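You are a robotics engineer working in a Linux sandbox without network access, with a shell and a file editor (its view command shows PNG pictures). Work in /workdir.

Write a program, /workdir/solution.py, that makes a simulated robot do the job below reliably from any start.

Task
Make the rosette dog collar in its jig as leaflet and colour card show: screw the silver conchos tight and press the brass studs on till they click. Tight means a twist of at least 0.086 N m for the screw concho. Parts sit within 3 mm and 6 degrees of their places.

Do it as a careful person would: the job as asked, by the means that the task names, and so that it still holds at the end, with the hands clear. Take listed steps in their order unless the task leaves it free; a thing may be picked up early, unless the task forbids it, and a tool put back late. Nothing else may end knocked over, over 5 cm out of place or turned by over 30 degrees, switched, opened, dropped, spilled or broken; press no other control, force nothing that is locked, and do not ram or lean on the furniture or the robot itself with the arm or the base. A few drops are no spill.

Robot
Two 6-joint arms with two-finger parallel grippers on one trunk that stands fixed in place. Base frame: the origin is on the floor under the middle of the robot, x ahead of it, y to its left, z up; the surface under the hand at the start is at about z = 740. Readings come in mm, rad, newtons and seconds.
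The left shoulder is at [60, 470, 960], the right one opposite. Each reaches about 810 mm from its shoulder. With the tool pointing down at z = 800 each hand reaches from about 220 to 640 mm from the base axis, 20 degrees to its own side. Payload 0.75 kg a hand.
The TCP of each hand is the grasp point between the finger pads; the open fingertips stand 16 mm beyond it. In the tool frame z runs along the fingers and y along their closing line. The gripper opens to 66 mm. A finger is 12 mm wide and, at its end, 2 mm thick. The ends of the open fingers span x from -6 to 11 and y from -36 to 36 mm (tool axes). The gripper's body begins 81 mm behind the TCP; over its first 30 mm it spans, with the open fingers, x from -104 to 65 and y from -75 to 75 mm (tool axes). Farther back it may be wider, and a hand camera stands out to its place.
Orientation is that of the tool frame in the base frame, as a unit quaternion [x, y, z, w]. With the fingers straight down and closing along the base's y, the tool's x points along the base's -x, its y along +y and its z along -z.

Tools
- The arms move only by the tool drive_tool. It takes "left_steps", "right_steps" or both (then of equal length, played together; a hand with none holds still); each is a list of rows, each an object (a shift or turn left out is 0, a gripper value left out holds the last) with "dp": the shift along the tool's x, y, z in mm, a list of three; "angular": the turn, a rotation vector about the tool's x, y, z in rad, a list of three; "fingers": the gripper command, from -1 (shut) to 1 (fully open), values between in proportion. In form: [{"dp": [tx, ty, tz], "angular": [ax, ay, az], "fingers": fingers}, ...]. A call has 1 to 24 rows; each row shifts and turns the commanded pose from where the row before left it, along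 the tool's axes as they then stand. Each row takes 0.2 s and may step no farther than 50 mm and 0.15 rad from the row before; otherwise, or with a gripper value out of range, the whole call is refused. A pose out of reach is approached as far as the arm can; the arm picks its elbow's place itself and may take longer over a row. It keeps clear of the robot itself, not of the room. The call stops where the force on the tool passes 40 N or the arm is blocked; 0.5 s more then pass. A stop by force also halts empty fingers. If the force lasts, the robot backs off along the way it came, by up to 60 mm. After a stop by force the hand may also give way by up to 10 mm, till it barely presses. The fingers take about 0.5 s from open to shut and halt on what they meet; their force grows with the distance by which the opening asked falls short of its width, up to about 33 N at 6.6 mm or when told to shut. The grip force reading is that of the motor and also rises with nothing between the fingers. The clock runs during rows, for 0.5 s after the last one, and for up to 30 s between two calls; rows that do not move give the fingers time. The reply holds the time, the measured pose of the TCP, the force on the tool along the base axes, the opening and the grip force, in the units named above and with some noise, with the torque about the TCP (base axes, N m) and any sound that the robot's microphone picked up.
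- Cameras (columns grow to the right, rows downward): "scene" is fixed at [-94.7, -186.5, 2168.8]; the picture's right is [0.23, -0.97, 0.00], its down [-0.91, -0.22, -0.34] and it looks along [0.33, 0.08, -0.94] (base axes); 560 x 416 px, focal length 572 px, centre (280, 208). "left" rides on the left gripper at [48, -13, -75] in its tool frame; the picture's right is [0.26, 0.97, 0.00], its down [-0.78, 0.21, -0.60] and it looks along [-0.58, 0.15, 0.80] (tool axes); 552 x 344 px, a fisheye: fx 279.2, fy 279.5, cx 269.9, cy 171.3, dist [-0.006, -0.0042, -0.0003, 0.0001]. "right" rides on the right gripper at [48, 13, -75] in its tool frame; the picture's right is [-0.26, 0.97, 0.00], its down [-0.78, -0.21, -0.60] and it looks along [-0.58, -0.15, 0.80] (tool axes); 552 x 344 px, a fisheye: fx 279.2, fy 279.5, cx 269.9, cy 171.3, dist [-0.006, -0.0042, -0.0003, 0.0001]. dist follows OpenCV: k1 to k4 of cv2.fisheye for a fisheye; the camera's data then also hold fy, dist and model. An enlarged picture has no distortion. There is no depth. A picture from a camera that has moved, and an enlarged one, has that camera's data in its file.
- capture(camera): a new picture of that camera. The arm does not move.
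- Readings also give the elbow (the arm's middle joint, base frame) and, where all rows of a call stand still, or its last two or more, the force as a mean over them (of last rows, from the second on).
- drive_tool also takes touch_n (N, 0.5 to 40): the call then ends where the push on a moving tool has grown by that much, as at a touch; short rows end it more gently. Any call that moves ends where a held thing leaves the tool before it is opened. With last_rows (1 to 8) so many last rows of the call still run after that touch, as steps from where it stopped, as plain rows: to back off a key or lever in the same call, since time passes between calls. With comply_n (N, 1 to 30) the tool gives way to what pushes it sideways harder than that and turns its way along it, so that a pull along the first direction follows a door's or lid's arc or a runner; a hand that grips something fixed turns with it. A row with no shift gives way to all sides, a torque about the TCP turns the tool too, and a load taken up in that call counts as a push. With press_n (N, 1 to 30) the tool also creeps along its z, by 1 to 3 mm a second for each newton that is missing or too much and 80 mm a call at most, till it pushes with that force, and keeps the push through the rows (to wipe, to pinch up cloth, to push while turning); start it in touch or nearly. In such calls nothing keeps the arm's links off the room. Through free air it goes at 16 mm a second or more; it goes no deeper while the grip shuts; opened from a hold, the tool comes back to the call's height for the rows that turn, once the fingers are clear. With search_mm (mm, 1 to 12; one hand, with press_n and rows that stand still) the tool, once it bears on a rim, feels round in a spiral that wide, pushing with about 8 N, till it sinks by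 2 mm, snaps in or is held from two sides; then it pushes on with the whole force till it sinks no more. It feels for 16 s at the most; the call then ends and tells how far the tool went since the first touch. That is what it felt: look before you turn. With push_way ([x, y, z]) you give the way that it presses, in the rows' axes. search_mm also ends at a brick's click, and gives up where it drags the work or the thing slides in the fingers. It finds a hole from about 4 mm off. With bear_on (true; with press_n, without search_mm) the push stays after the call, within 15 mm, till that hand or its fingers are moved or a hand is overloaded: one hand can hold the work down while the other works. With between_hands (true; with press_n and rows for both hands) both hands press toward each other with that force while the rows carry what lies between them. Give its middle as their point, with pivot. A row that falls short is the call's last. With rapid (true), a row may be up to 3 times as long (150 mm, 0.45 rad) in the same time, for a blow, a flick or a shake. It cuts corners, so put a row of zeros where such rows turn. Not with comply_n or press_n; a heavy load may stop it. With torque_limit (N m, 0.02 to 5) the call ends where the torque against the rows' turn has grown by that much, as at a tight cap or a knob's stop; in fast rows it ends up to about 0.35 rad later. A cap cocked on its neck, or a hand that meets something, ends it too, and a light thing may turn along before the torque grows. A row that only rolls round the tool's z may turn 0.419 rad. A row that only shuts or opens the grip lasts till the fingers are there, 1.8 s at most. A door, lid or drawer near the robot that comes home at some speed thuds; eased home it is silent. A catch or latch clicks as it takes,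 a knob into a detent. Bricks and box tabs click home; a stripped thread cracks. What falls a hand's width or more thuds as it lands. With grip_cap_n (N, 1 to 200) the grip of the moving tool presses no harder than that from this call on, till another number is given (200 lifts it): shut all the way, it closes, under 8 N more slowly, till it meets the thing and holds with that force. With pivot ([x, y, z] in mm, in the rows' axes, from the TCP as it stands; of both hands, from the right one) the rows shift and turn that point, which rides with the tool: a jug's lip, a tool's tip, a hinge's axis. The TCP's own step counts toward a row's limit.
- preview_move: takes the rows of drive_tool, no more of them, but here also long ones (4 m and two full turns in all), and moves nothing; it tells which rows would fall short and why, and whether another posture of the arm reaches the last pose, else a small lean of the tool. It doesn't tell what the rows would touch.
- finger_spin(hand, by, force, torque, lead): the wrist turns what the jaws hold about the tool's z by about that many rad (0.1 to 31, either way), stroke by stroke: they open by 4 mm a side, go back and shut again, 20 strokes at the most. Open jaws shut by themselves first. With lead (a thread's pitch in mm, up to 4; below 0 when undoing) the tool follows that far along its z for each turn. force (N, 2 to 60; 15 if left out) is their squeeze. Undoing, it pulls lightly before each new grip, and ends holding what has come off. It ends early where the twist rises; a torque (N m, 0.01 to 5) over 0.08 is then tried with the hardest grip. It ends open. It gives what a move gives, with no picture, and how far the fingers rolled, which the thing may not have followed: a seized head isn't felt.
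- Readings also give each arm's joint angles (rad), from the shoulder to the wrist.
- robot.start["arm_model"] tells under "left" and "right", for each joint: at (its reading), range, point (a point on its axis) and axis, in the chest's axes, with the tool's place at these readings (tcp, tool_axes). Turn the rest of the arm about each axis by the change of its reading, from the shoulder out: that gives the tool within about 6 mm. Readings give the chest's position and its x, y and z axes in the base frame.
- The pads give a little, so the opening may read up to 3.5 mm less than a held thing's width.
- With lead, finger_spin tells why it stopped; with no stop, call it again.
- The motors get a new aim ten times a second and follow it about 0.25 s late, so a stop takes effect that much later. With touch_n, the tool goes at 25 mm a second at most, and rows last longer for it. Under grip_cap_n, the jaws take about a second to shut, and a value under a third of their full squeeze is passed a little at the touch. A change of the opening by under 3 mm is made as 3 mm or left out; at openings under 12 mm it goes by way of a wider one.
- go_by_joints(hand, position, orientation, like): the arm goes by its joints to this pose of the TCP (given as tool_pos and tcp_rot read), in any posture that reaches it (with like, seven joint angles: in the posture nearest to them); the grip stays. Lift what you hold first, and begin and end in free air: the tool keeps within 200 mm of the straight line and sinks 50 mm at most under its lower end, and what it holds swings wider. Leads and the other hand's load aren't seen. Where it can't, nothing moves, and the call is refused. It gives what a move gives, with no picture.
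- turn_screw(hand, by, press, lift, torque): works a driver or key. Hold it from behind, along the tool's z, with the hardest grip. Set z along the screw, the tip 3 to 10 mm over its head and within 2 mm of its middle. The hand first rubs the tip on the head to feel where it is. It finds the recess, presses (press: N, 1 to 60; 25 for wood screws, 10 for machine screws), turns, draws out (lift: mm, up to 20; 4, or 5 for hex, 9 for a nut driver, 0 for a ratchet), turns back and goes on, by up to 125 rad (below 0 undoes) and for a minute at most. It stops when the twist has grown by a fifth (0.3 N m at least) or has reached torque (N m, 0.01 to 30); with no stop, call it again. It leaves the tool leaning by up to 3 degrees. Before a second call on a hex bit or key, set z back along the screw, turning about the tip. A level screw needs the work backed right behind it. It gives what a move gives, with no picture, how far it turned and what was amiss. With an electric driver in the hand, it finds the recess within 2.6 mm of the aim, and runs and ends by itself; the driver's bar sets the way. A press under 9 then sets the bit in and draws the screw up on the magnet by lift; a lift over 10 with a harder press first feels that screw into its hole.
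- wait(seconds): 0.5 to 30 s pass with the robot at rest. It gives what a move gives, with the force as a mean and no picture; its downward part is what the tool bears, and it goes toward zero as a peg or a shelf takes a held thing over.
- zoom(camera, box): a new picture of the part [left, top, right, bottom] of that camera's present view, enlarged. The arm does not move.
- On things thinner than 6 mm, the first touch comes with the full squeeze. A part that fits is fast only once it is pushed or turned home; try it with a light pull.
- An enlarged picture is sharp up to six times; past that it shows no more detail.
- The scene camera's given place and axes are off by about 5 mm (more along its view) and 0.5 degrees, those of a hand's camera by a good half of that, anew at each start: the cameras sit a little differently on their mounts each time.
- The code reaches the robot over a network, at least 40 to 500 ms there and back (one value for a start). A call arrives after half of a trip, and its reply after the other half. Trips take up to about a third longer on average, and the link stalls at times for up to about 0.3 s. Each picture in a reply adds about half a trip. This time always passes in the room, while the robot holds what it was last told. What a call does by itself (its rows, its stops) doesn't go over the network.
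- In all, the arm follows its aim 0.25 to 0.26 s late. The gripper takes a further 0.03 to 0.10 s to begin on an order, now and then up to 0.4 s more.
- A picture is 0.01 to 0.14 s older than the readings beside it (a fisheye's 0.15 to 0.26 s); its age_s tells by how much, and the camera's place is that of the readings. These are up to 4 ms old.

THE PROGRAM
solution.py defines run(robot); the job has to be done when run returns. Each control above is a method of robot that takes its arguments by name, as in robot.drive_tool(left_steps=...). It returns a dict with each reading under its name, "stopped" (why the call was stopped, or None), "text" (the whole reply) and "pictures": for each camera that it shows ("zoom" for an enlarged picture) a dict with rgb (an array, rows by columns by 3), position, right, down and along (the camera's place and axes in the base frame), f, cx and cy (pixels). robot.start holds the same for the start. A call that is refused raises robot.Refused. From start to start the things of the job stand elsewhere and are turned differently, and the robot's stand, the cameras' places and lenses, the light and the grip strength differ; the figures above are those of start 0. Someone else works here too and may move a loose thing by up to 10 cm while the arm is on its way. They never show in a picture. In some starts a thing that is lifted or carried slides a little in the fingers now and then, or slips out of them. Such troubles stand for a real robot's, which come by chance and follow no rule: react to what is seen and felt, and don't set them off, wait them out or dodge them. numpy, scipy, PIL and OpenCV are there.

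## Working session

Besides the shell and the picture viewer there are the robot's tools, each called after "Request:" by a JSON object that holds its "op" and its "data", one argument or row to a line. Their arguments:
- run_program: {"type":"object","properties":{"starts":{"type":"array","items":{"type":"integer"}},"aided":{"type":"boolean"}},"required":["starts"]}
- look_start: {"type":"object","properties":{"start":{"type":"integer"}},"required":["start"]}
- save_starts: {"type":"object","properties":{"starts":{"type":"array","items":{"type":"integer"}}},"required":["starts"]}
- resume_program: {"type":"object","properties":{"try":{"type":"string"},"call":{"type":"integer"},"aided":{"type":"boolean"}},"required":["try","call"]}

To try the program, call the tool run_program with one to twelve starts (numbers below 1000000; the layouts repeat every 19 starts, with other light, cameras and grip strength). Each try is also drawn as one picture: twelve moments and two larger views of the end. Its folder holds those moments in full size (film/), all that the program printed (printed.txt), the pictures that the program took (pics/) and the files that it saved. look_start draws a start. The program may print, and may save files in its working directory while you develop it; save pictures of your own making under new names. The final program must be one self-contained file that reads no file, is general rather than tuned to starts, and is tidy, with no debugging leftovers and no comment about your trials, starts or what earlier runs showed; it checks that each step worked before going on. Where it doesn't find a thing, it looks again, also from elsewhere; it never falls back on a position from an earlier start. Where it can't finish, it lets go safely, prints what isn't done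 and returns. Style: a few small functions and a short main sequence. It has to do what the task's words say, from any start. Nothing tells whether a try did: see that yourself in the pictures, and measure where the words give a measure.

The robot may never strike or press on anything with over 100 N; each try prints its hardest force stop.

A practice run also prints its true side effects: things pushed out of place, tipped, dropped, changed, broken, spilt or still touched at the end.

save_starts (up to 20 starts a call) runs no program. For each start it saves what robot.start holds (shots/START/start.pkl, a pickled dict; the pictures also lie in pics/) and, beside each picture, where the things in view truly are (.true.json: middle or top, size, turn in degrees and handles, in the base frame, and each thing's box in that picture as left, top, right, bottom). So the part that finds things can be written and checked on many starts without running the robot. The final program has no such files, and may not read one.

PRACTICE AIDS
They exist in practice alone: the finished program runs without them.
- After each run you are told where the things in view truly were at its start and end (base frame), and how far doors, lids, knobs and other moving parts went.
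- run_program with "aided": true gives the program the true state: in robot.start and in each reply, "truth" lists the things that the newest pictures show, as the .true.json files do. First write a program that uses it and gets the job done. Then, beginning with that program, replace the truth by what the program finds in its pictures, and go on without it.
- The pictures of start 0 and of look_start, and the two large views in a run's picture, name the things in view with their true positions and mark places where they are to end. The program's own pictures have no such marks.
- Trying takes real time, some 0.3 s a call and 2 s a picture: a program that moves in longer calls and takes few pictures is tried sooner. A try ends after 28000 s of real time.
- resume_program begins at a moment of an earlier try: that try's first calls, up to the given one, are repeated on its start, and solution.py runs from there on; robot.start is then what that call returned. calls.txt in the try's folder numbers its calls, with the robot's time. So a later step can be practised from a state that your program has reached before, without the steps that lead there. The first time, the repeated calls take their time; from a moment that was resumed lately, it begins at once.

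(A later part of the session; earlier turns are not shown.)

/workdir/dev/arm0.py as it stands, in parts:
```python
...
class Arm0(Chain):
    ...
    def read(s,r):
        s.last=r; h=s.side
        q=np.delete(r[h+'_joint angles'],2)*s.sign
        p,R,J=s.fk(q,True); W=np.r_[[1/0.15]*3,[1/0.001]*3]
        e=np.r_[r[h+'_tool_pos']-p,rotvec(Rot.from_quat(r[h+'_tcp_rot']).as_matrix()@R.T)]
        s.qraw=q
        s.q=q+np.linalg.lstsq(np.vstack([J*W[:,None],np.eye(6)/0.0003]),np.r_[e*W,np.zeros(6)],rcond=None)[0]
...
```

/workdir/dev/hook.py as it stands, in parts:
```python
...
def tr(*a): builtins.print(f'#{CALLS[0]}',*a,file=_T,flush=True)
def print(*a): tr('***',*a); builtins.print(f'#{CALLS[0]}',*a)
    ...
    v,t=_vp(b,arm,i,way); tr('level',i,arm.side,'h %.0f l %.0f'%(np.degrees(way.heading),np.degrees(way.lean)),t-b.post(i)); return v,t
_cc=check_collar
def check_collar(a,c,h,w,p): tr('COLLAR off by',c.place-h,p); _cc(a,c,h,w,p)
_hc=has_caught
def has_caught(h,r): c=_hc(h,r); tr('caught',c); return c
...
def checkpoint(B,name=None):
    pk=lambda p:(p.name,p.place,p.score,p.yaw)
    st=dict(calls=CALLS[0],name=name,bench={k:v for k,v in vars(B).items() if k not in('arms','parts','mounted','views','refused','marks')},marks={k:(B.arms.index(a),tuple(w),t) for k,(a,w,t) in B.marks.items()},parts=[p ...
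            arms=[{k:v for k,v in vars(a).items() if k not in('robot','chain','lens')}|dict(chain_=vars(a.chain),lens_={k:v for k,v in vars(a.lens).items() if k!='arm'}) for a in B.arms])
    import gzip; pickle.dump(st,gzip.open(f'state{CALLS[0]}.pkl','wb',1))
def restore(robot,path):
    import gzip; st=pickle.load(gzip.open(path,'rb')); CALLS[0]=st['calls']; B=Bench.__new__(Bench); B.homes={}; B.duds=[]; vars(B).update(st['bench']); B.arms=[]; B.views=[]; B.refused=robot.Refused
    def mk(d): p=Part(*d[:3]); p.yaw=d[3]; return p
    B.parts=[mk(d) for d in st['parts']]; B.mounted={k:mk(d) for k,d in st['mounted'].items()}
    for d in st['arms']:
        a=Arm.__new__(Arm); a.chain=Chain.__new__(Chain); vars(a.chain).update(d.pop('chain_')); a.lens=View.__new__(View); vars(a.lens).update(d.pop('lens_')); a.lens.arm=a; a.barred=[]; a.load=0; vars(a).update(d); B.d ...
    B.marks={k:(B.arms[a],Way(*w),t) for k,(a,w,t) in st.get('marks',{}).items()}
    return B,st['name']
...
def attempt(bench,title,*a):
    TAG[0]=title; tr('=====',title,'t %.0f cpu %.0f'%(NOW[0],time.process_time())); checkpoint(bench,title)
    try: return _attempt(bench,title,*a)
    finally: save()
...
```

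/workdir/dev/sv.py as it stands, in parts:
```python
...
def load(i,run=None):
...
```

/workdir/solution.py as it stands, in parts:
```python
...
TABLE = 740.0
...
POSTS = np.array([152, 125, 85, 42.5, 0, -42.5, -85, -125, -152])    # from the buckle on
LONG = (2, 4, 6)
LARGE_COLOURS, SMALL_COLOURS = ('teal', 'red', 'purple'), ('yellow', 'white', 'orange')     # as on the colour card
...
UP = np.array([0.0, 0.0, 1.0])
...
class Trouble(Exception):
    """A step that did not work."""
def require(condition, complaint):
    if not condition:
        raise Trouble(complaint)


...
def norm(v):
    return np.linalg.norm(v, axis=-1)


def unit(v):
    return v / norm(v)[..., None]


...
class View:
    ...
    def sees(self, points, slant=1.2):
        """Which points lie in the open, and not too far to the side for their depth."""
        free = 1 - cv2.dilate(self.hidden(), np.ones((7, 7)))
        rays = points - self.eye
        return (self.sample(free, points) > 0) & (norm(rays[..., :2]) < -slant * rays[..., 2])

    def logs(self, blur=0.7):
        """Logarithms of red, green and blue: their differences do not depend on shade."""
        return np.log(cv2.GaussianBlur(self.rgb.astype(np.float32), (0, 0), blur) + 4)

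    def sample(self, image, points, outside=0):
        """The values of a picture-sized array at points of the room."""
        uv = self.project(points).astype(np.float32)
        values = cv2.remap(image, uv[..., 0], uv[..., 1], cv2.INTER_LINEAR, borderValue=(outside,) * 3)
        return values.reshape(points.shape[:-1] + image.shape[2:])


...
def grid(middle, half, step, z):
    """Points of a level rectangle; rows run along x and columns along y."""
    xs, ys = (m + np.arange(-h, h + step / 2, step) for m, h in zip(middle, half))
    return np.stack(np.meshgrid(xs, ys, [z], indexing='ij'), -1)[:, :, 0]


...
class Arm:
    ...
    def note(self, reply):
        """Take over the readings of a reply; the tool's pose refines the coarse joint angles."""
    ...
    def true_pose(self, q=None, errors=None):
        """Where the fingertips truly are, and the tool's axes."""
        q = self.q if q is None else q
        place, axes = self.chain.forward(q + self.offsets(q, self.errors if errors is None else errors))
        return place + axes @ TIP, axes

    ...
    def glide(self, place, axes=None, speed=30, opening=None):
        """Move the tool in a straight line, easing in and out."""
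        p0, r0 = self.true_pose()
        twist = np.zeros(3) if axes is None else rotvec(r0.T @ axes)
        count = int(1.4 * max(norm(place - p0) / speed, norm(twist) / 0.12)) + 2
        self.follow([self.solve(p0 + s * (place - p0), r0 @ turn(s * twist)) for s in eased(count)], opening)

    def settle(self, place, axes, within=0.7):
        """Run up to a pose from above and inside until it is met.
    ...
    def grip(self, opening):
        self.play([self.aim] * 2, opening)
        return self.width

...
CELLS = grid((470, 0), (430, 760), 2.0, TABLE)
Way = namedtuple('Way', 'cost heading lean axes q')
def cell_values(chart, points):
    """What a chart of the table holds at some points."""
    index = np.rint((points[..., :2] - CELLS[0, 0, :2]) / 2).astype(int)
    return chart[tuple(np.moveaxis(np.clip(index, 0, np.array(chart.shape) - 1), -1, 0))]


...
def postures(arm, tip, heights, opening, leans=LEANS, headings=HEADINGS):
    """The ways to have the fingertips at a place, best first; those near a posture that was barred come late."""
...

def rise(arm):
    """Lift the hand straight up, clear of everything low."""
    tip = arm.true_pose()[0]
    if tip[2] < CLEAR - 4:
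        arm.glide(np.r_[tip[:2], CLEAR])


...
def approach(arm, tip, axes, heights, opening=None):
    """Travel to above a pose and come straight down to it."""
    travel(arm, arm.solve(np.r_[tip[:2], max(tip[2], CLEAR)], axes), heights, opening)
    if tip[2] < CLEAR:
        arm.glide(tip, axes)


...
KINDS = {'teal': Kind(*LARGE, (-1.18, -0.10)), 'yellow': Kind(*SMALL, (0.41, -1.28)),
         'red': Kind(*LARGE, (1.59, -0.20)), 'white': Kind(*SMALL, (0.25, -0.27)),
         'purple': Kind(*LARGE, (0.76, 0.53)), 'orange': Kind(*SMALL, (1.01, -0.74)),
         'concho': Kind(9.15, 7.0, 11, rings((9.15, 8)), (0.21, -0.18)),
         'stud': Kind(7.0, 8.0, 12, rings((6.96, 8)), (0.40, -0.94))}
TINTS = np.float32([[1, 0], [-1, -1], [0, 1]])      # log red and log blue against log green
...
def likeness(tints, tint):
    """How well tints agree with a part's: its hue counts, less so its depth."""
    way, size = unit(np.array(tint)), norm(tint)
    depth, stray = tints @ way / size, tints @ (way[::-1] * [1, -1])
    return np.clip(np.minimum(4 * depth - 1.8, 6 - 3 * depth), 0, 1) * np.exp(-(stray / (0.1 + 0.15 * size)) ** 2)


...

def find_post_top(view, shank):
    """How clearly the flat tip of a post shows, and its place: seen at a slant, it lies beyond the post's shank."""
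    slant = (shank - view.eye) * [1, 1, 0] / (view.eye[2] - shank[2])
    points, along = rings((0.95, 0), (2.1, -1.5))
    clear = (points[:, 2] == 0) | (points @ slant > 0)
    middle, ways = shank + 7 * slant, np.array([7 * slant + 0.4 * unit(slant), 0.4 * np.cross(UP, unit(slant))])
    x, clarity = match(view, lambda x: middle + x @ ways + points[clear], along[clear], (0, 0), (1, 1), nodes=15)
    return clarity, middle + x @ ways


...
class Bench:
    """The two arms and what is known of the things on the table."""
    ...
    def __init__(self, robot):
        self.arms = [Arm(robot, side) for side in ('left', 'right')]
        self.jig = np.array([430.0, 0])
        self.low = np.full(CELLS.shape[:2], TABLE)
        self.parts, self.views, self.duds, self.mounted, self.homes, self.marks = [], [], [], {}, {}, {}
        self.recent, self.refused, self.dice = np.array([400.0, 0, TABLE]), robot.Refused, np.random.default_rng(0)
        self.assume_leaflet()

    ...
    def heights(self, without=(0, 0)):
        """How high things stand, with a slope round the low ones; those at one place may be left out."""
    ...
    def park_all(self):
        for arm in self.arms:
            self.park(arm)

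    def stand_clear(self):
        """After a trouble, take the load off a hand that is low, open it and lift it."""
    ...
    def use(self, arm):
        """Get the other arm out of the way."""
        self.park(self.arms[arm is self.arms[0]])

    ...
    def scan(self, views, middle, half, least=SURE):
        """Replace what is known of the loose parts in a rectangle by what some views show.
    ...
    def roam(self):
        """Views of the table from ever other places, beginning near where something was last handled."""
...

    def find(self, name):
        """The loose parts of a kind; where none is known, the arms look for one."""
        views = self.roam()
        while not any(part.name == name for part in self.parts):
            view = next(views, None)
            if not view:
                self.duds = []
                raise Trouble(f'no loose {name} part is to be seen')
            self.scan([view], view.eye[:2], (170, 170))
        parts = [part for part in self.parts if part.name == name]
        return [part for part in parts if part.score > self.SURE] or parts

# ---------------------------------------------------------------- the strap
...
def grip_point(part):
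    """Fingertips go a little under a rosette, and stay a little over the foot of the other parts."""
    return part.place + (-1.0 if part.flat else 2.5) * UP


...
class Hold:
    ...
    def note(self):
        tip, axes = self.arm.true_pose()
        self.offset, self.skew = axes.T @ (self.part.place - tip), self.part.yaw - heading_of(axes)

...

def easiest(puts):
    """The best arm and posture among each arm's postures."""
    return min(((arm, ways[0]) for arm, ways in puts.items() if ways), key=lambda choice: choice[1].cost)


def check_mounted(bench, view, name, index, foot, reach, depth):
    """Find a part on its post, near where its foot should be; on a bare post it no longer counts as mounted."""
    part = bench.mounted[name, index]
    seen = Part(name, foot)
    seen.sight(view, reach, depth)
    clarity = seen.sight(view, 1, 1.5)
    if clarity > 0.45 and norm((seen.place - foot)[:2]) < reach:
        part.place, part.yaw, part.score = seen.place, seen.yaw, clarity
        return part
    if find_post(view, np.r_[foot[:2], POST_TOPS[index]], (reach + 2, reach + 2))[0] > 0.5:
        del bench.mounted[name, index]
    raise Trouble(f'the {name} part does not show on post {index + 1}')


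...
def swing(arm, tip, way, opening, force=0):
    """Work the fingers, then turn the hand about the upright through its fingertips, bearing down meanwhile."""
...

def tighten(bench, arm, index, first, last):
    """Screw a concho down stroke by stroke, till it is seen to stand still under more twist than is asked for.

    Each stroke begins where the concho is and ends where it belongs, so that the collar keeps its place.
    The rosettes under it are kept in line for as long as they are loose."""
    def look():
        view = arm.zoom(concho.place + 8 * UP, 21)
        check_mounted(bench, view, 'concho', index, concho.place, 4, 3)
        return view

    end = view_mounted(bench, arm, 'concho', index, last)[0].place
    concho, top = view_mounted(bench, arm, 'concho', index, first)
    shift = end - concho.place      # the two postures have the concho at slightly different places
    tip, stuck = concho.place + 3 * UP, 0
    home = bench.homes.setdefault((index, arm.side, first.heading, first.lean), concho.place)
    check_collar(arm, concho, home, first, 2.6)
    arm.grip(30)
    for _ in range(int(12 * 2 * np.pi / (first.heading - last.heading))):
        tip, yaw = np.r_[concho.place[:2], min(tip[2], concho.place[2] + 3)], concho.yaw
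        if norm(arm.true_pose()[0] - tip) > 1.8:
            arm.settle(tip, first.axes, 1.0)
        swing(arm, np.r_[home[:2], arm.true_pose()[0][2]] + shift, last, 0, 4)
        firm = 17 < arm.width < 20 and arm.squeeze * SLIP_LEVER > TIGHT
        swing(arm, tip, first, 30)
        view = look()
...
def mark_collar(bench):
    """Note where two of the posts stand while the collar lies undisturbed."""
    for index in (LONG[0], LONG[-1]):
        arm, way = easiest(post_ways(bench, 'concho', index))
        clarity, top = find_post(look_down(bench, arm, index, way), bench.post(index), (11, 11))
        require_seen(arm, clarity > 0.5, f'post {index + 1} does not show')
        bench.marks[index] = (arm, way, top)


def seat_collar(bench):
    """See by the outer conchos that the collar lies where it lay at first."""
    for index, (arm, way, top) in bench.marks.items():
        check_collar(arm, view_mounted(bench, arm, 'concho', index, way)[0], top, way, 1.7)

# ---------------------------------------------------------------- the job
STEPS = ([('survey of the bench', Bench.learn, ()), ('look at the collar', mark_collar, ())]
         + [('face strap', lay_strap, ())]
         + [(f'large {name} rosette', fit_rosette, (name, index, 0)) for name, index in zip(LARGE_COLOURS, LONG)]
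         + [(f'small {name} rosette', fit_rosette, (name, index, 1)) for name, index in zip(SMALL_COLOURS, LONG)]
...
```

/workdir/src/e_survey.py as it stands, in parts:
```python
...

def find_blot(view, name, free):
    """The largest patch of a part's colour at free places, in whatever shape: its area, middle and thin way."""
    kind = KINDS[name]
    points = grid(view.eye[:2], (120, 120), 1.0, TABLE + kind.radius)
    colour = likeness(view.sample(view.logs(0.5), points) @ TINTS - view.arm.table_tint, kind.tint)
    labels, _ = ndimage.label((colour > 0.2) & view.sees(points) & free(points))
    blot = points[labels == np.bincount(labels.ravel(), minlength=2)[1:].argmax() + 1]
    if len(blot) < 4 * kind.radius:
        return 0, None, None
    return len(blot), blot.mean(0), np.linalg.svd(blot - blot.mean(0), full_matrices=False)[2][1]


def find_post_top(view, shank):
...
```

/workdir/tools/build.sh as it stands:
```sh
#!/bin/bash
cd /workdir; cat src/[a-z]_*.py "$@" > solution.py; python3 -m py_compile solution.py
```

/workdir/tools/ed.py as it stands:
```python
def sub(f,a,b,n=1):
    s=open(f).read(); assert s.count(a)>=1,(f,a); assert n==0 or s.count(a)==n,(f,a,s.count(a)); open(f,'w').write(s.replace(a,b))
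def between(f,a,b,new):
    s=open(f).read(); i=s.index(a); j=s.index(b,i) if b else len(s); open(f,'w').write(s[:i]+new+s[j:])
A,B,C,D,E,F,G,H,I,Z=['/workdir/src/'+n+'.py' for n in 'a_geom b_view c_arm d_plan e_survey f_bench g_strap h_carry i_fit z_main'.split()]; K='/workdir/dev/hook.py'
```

View /tmp/m.png

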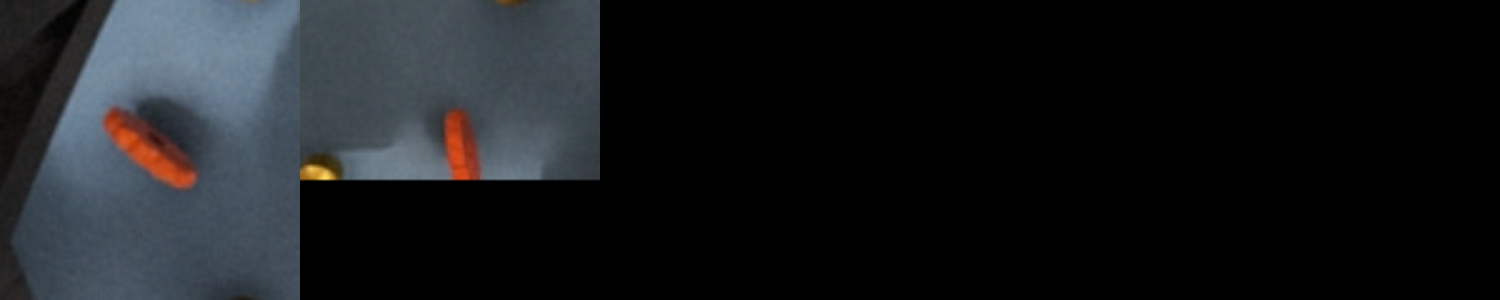

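```bash
cd /workdir; python3 - <<'EOF'
exec(open('tools/ed.py').read())
between(E,'def find_blot','def find_post_top','''def find_blot(view, name, free):
    """The largest patch of a part's colour where a chart is free: its middle and the way in which it is thin."""
    kind = KINDS[name]
    points = grid(view.eye[:2], (120, 120), 1.0, TABLE + kind.radius)
    colour = likeness(view.sample(view.logs(0.5), points) @ TINTS - view.arm.table_tint, kind.tint)
    labels, _ = ndimage.label((colour > 0.2) & view.sees(points) & cell_values(free, points))
    blot = points[labels == np.bincount(labels.ravel(), minlength=2)[1:].argmax() + 1]
    if len(blot) > 5 * kind.radius:
        return blot.mean(0), np.linalg.svd(blot - blot.mean(0), full_matrices=False)[2][1]


''')
sub(F,'''    def find(self, name):
        """The loose parts of a kind; where none is known, the arms look for one."""
        views = self.roam()
''','''    def topple(self, name, views):
        """Where a part may have fallen and come to stand on its edge, push it over, away from the table's edge."""
        free = ndimage.binary_erosion(self.bare, iterations=5) & (CELLS[..., 0] < self.jig[0])
        blot = next(filter(None, (find_blot(view, name, free) for view in views)), None)
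        if blot:
            self.recent, across = blot[0], blot[1] * np.copysign(1, blot[1][0])
            start = self.recent + 4 * UP - 24 * across
            arm, way = easiest({arm: postures(arm, start, self.heights(), 14) for arm in self.arms})
            self.use(arm)
            approach(arm, start, way.axes, self.heights(), 14)
            arm.glide(start + 34 * across, speed=6)

    def find(self, name):
        """The loose parts of a kind; where none is known, the arms look for one."""
        views, searched = self.roam(), []
''')
sub(F,'''                self.duds = []
                raise Trouble(f'no loose {name} part is to be seen')
            self.scan([view], view.eye[:2], (170, 170))
''','''                self.duds = []
                self.topple(name, searched)
                raise Trouble(f'no loose {name} part is to be seen')
            self.scan([view], view.eye[:2], (170, 170))
            searched.append(view)
''')
between(H,'def easiest','def check_mounted','')
sub(D,'''def rise(arm):''','''def easiest(choices):
    """The best arm and posture among each arm's postures."""
    require(any(choices.values()), 'the place is out of reach')
    return min(((arm, ways[0]) for arm, ways in choices.items() if ways), key=lambda choice: choice[1].cost)


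def rise(arm):''')
between(I,'def check_collar','def tighten','''def drag_collar(arm, concho, home, way):
    """Drag the collar back into its groove by a concho, to where this posture saw it before."""
    pull = (home - concho.place) * [1, 1, 0]
    arm.grip(30)
    arm.settle(grip_point(concho), way.axes, 1.0)
    swing(arm, arm.true_pose()[0] + pull + unit(pull), way, 0, 4)
    raise Trouble('the collar had shifted in the jig')


''')
sub(I,'''    check_collar(arm, concho, home, first, 2.6)
''','''    if norm((concho.place - home) * [0.75, 1, 0]) > 2.6:
        drag_collar(arm, concho, home, first)
''')
between(I,'def seat_collar',None,'''def seat_collar(bench):
    """See by the outer conchos that the collar lies where it lay at first, and not aslant across its groove."""
    offsets = np.array([view_mounted(bench, arm, 'concho', index, way)[0].place - top
                        for index, arm, way, top in bench.marks])
    misses = norm(offsets * [0.75, 1, 0])
    if misses.max() > 1.7 or np.ptp(offsets[:, 0]) > 1.2:
        index, arm, way, top = bench.marks[misses.argmax()]
        drag_collar(arm, view_mounted(bench, arm, 'concho', index, way)[0], top, way)
''')
sub(I,'''    for index in (LONG[0], LONG[-1]):
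        arm, way = easiest''','''    bench.marks = []
    for index in (LONG[0], LONG[-1]):
        arm, way = easiest''')
sub(I,"bench.marks[index] = (arm, way, top)","bench.marks.append((index, arm, way, top))")
sub(F,"self.parts, self.views, self.duds, self.mounted, self.homes, self.marks = [], [], [], {}, {}, {}","self.parts, self.views, self.duds, self.marks, self.mounted, self.homes = [], [], [], [], {}, {}")
between(Z,'STEPS =',None,'''def attempt(bench, title, step, arguments=(), tries=10):
    """Do a step, afresh after each trouble; tells whether it is done."""
    for arm in bench.arms:
        arm.barred = []
    for _ in range(tries):
        try:
            step(bench, *arguments)
            return True
        except (Trouble, bench.refused, ValueError) as trouble:
            print(f'{title}: {trouble}')
            bench.stand_clear()
    return False


def steady_collar(bench):
    """Seat the collar as well as can be; the studs go on in any case, and the last check comes after them."""
    attempt(bench, 'check of the collar under the conchos', seat_collar)


STEPS = ([('survey of the bench', Bench.learn), ('look at the collar', mark_collar), ('face strap', lay_strap)]
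         + [(f'large {name} rosette', fit_rosette, (name, index, 0)) for name, index in zip(LARGE_COLOURS, LONG)]
         + [(f'small {name} rosette', fit_rosette, (name, index, 1)) for name, index in zip(SMALL_COLOURS, LONG)]
         + [(f'concho on post {index + 1}', fit_concho, (index,)) for index in LONG]
         + [('steadying the collar', steady_collar)]
         + [(f'stud on post {index + 1}', fit_stud, (index,)) for index in range(len(POSTS)) if index not in LONG]
         + [('check of the collar in its jig', seat_collar)])


def run(robot):
    bench = Bench(robot)
    left = list(STEPS)
    while left and attempt(bench, *left[0]):
        left.pop(0)
    attempt(bench, 'clearing the hands', Bench.park_all)
    print('Not done: ' + ', '.join(title for title, *_ in left) if left else 'The collar is done.')
''')
# hook
sub(K,'''_cc=check_collar
def check_collar(a,c,h,w,p): tr('COLLAR off by',c.place-h,p); _cc(a,c,h,w,p)
''','''_cc=drag_collar
def drag_collar(a,c,h,w): tr('DRAG off by',c.place-h); _cc(a,c,h,w)
_vm=view_mounted
def view_mounted(b,arm,name,i,way):
    r=_vm(b,arm,name,i,way)
    for k,a,w,t in b.marks:
        if w is way: tr('COLLAR off by',r[0].place-t,i)
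    return r
''')
sub(K,"marks={k:(B.arms.index(a),tuple(w),t) for k,(a,w,t) in B.marks.items()}","marks={k:(B.arms.index(a),tuple(w),t) for k,a,w,t in B.marks}")
sub(K,"B.marks={k:(B.arms[a],Way(*w),t) for k,(a,w,t) in st.get('marks',{}).items()}","B.marks=[(k,B.arms[a],Way(*w),t) for k,(a,w,t) in st.get('marks',{}).items()]")
EOF
cat > dev/e37.py <<'EOF'

def main(robot):
    run,state,call=('150',301,346)
    B,name=restore(robot,f'/workdir/runs/065_start{run}/state{state}.pkl'); CALLS[0]=call
    L=pickle.load(open(f'/workdir/runs/065_start{run}/log.pkl','rb'))
    for a in B.arms:
        d=[l[2] for l in L if l[0]=='play' and l[1]==a.side and l[2]['call']<=call][-1]; a.aim,a.drift=d['aim'],d['bias']; a.note(robot.start)
    B.parts=[p for p in B.parts if p.name!='orange']; B.recent=np.array([241.,56,740])
    attempt(B,*STEPS[[s[0] for s in STEPS].index(name)],4); B.park_all()
EOF
sed -i 's/346)/347)/' dev/e37.py; tools/build.sh dev/hook.py dev/e37.py; python3 tools/lint.py | grep -v "unused local"; python3 -c "import ast;ast.parse(open('solution.py').read())"
```

```text
unused globals {'fit_stud', 'fit_concho', 'fit_rosette'}
lines 1720 long 0
```

Request:
{"op": "resume_program", "data": {
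  "try": "065_start150",
  "call": 347
}}

```text
start 150: the program ran to its end; ended at 1114 s after 109 calls; force stops 0; side effects: none; picture: runs/066_start150/film.png
truly, at the start (base frame, mm): face strap middle [360.0, -70.0, 756.0], turned -88.0 degrees; large leather rosette middle [345.0, 243.0, 760.0], turned -95.0 degrees; large leather rosette middle [340.0, 185.0, 760.0], turned -95.0 degrees; large leather rosette middle [350.0, 301.0, 760.0], turned -95.0 degrees; small leather rosette middle [280.0, 190.0, 760.0], turned -95.0 degrees; small leather rosette middle [290.0, 306.0, 760.0], turned -95.0 degrees; small leather rosette middle [285.0, 248.0, 760.0], turned -95.0 degrees; screw concho middle [245.0, -384.0, 745.0], turned 23.0 degrees; screw concho middle [235.0, -323.0, 745.0], turned -82.0 degrees; screw concho middle [287.0, -97.0, 745.0], turned 25.0 degrees; brass stud middle [258.0, 5.0, 746.0], turned 83.0 degrees; brass stud middle [290.0, 93.0, 746.0], turned 145.0 degrees; brass stud middle [265.0, -30.0, 746.0], turned -51.0 degrees; brass stud middle [299.0, -305.0, 746.0], turned 140.0 degrees; brass stud middle [353.0, -487.0, 746.0], turned 101.0 degrees; brass stud middle [293.0, -197.0, 746.0], turned 53.0 degrees
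truly, at the end (base frame, mm): face strap middle [436.0, -81.0, 758.0], turned -90.0 degrees; large leather rosette middle [436.0, 4.0, 762.0], turned -148.0 degrees; large leather rosette middle [436.0, -80.0, 762.0], turned 180.0 degrees; large leather rosette middle [437.0, -165.0, 762.0], turned -177.0 degrees; small leather rosette middle [437.0, 5.0, 767.0], turned -58.0 degrees; small leather rosette middle [436.0, -80.0, 767.0], turned 145.0 degrees; small leather rosette middle [437.0, -165.0, 767.0], turned -27.0 degrees; screw concho middle [245.0, -384.0, 745.0], turned 23.0 degrees; screw concho middle [235.0, -323.0, 745.0], turned -82.0 degrees; screw concho middle [287.0, -97.0, 745.0], turned 25.0 degrees; brass stud middle [258.0, 5.0, 746.0], turned 83.0 degrees; brass stud middle [290.0, 93.0, 746.0], turned 145.0 degrees; brass stud middle [265.0, -30.0, 746.0], turned -51.0 degrees; brass stud middle [299.0, -305.0, 746.0], turned 140.0 degrees; brass stud middle [353.0, -487.0, 746.0], turned 101.0 degrees; brass stud middle [293.0, -197.0, 746.0], turned 53.0 degrees
#409 small orange rosette: no loose orange part is to be seen
#456 t 1114 cpu 23
```

```bash
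cd /workdir; cp -r src bak/src_067; tools/build.sh; python3 tools/lint.py 2>&1 | grep -v "unused local" | head; wc -l solution.py; grep -n "open(\|pickle\|np.load\|imread" solution.py | head
```

```text
unused globals {'fit_concho', 'fit_stud', 'fit_rosette'}
lines 1720 long 0
1720 solution.py
```

```bash
cd /workdir; cat src/z_main.py src/g_strap.py
```

```text
# ---------------------------------------------------------------- the job
def attempt(bench, title, step, arguments=(), tries=10):
    """Do a step, afresh after each trouble; tells whether it is done."""
    for arm in bench.arms:
        arm.barred = []
    for _ in range(tries):
        try:
            step(bench, *arguments)
            return True
        except (Trouble, bench.refused, ValueError) as trouble:
            print(f'{title}: {trouble}')
            bench.stand_clear()
    return False


def steady_collar(bench):
    """Seat the collar as well as can be; the studs go on in any case, and the last check comes after them."""
    attempt(bench, 'check of the collar under the conchos', seat_collar)


STEPS = ([('survey of the bench', Bench.learn), ('look at the collar', mark_collar), ('face strap', lay_strap)]
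         + [(f'large {name} rosette', fit_rosette, (name, index, 0)) for name, index in zip(LARGE_COLOURS, LONG)]
         + [(f'small {name} rosette', fit_rosette, (name, index, 1)) for name, index in zip(SMALL_COLOURS, LONG)]
         + [(f'concho on post {index + 1}', fit_concho, (index,)) for index in LONG]
         + [('steadying the collar', steady_collar)]
         + [(f'stud on post {index + 1}', fit_stud, (index,)) for index in range(len(POSTS)) if index not in LONG]
         + [('check of the collar in its jig', seat_collar)])


def run(robot):
    bench = Bench(robot)
    left = list(STEPS)
    while left and attempt(bench, *left[0]):
        left.pop(0)
    attempt(bench, 'clearing the hands', Bench.park_all)
    print('Not done: ' + ', '.join(title for title, *_ in left) if left else 'The collar is done.')

# ---------------------------------------------------------------- the strap
def long_outline(edges, ends, rings):
    """Straight edges along y, each (x, z), and rings on the middle line, each (y, z, radius)."""
    ys = np.arange(*ends, 2.5)
    parts = [(np.c_[0 * ys + x, ys, 0 * ys + z], np.outer(ys * 0 + 1, [0, 1, 0])) for x, z in edges]
    parts += [(circle(r, 20)[0] + [0, y, z], circle(r, 20)[1]) for y, z, r in rings]
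    return tuple(map(np.vstack, zip(*parts)))


STRAP = long_outline([(-12, 0), (12, 0)], (-166, 167), [(y, 0, 3.1) for y in POSTS])


def find_long(view, outline, middle, axes, reach):
    """Middle and axes of the strap or the jig, starting from a guess, and how clearly it shows."""
    points, along = middle + outline[0] @ axes.T, outline[1] @ axes.T
    shown = view.sees(points, 1.0)
    if shown.sum() < 30:
        return middle, axes, 0
    points, along = points[shown], along[shown]
    pivot = middle + axes[:, 1] * ((points.mean(0) - middle) @ axes[:, 1])
    ways = np.array([axes[:, 0], axes[:, 1], unit(view.eye - pivot)])
    swing = 1 / (1.5 * norm(points.std(0)))

    def moved(x, points=points):
        x = np.pad(x, (0, 5 - len(x)))
        twist = turn(swing * (x[2] * UP + x[4] * axes[:, 0]))
        return pivot + x[[0, 1, 3]] @ ways + (points - pivot) @ twist.T

    x, _ = match(view, moved, along, (0, 0, 0), (reach, reach, min(reach, 3)), nodes=13)
    x, clarity = match(view, moved, along, np.r_[x, 0, 0], (0.5, 0.5, 0.5, 3, 3), nodes=7)
    return moved(x, middle), (moved(x, middle + axes.T) - moved(x, middle)).T, clarity


def sight_collar(bench, view):
    """Middle and axes of the collar's top as this view has them."""
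    edges = [(s * JIG_HALF, TABLE if s * (view.eye[0] - bench.jig[0]) > JIG_HALF else RAIL) for s in (-1, 1)]
    edges = np.array(edges + [(-16.5, RAIL), (16.5, RAIL)]) - [0, COLLAR]
    outline = long_outline(edges, (-220, 180), [(y, z - COLLAR - 1.5, 2.1) for y, z in zip(POSTS, POST_TOPS)] * 2)
    middle, axes, _ = find_long(view, outline, np.r_[bench.jig, COLLAR], np.eye(3), 8)
    middle, axes, clarity = find_long(view, outline, middle, rz(rotvec(axes)[2]), 3)
    require(clarity > 0.5, 'the collar does not show in the jig')
    return middle, axes


def locate_strap(bench):
    """Middle and axes of the strap's top, on its rest or on the table; it is looked for unless just seen."""
    views, bench.views = bench.views, []
    more = bench.roam()
    while True:
        holes, middle, way = max((find_strap(views, z) for z in (PINS, TABLE + 4)), key=lambda found: found[0])
        if holes >= 5:
            bench.recent = middle
            return middle, rz(np.arctan2(-way[0], way[1]))
        views = [next(more, None)]
        require(views[0], 'the strap is not to be seen')


def strap_grip(bench, middle, axes):
    """The best way to take the strap that also serves over the jig: arm, place along it, tool axes in its frame."""
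    heights, grips = bench.heights(), []
    for arm, out in zip(bench.arms, (1, -1)):
        heading = np.arctan2(*(-out * axes[1::-1, 1]))
        for along, lean in itertools.product(out * np.array([-42.5, -21, 0, 21, 42.5, 64, 85, 125]), LEANS):
            there = postures(arm, middle + along * axes[:, 1] - 6 * UP, heights, 38, [lean], [heading])
            here = postures(arm, np.r_[bench.jig + [0, along], COLLAR + 1], heights, 32, [lean], [-out * np.pi / 2])
            if there and here:
                grips.append((there[0].cost + here[0].cost + (along / 90) ** 2, arm, along, here[0].axes))
    require(grips, 'no hand can bring the strap to the jig')
    return min(grips, key=lambda grip: grip[0])[1:]


def take_strap(bench, arm, middle, axes, along, tool):
    """Come down on the strap, looking on the way, and grip it by its edges; gives its pose in the tool's frame."""
    def pose(gap):
        tip = middle + along * axes[:, 1] - 6.5 * UP
        return np.r_[tip[:2], max(tip[2], bench.floor(tip) + 0.5) + gap], rz(rotvec(axes)[2]) @ tool

    approach(arm, *pose(45), bench.heights(), 38)
    for reach, gap in ((11, 14), (3, 3)):
        middle, axes, clarity = find_long(arm.look(), STRAP, middle, axes, reach)
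        require(clarity > 0.6, 'the strap is not where it was')
        arm.glide(*pose(gap))
    arm.settle(*pose(3), 1.0)
    arm.lower(*pose(0))
    require(20 < arm.grip(0) < 26, 'the strap is not in the fingers')
    tip, tool = arm.true_pose()
    return tool.T @ (middle - tip), tool.T @ axes


def strap_in_hand(arm, offset, skew):
    """The strap's middle and axes in the tool's frame, measured anew."""
    view = arm.look()
    middle, axes, clarity = find_long(view, STRAP, view.tip + view.tool @ offset, view.tool @ skew, 4)
    require(clarity > 0.55 and arm.width > 20, 'the strap has slipped')
    return view.tool.T @ (middle - view.tip), view.tool.T @ axes


def thread_strap(arm, offset, skew, seat, lie):
    """Carry the held strap over the collar and lower it onto the posts."""
    pose = lambda gap: (seat + (4 + gap) * lie[:, 2] - lie @ skew.T @ offset, lie @ skew.T)
    arm.glide(np.r_[arm.true_pose()[0][:2], COLLAR + 28])
    for gap in (28, 23):
        offset, skew = strap_in_hand(arm, offset, skew)
        arm.glide(*pose(gap))
    offset, skew = strap_in_hand(arm, offset, skew)
    arm.settle(*pose(POST_TOPS.max() - COLLAR + 2.5))
    for top in (POST_TOPS.max(), POST_TOPS.min()):
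        thread(arm, *pose(top - COLLAR), 5.6, 2.7, 2.2)


def lay_strap(bench):
    """Measure the posts with the empty hand, then fetch the strap and lay it on them."""
    middle, axes = locate_strap(bench)
    arm, along, tool = strap_grip(bench, middle, axes)
    bench.use(arm)
    approach(arm, np.r_[bench.jig + [0, along], COLLAR + 24], tool, bench.heights(), 38)
    seat, lie = sight_collar(bench, arm.look())
    offset, skew = take_strap(bench, arm, middle, axes, along, tool)
    tip, tool = arm.true_pose()
    try:
        thread_strap(arm, offset, skew, seat, lie)
    except Trouble:
        if arm.grip(0) > 15:
            arm.glide(np.r_[arm.true_pose()[0][:2], COLLAR + 32])
            arm.glide(np.r_[tip[:2], COLLAR + 32], tool)
            arm.glide(tip + 2 * UP, tool)
        raise
    finally:
        arm.grip(32)
    arm.glide(arm.true_pose()[0] + 24 * UP)
    middle, axes, clarity = find_long(arm.look(), STRAP, seat + 4 * UP, lie, 3)
    ends = middle - seat - 4 * UP + np.outer([-150, 150], axes[:, 1] - lie[:, 1])
    require(clarity > 0.5 and norm(ends * [1, 1, 0.45]).max() < 3, 'the strap does not lie flat on its posts')
```

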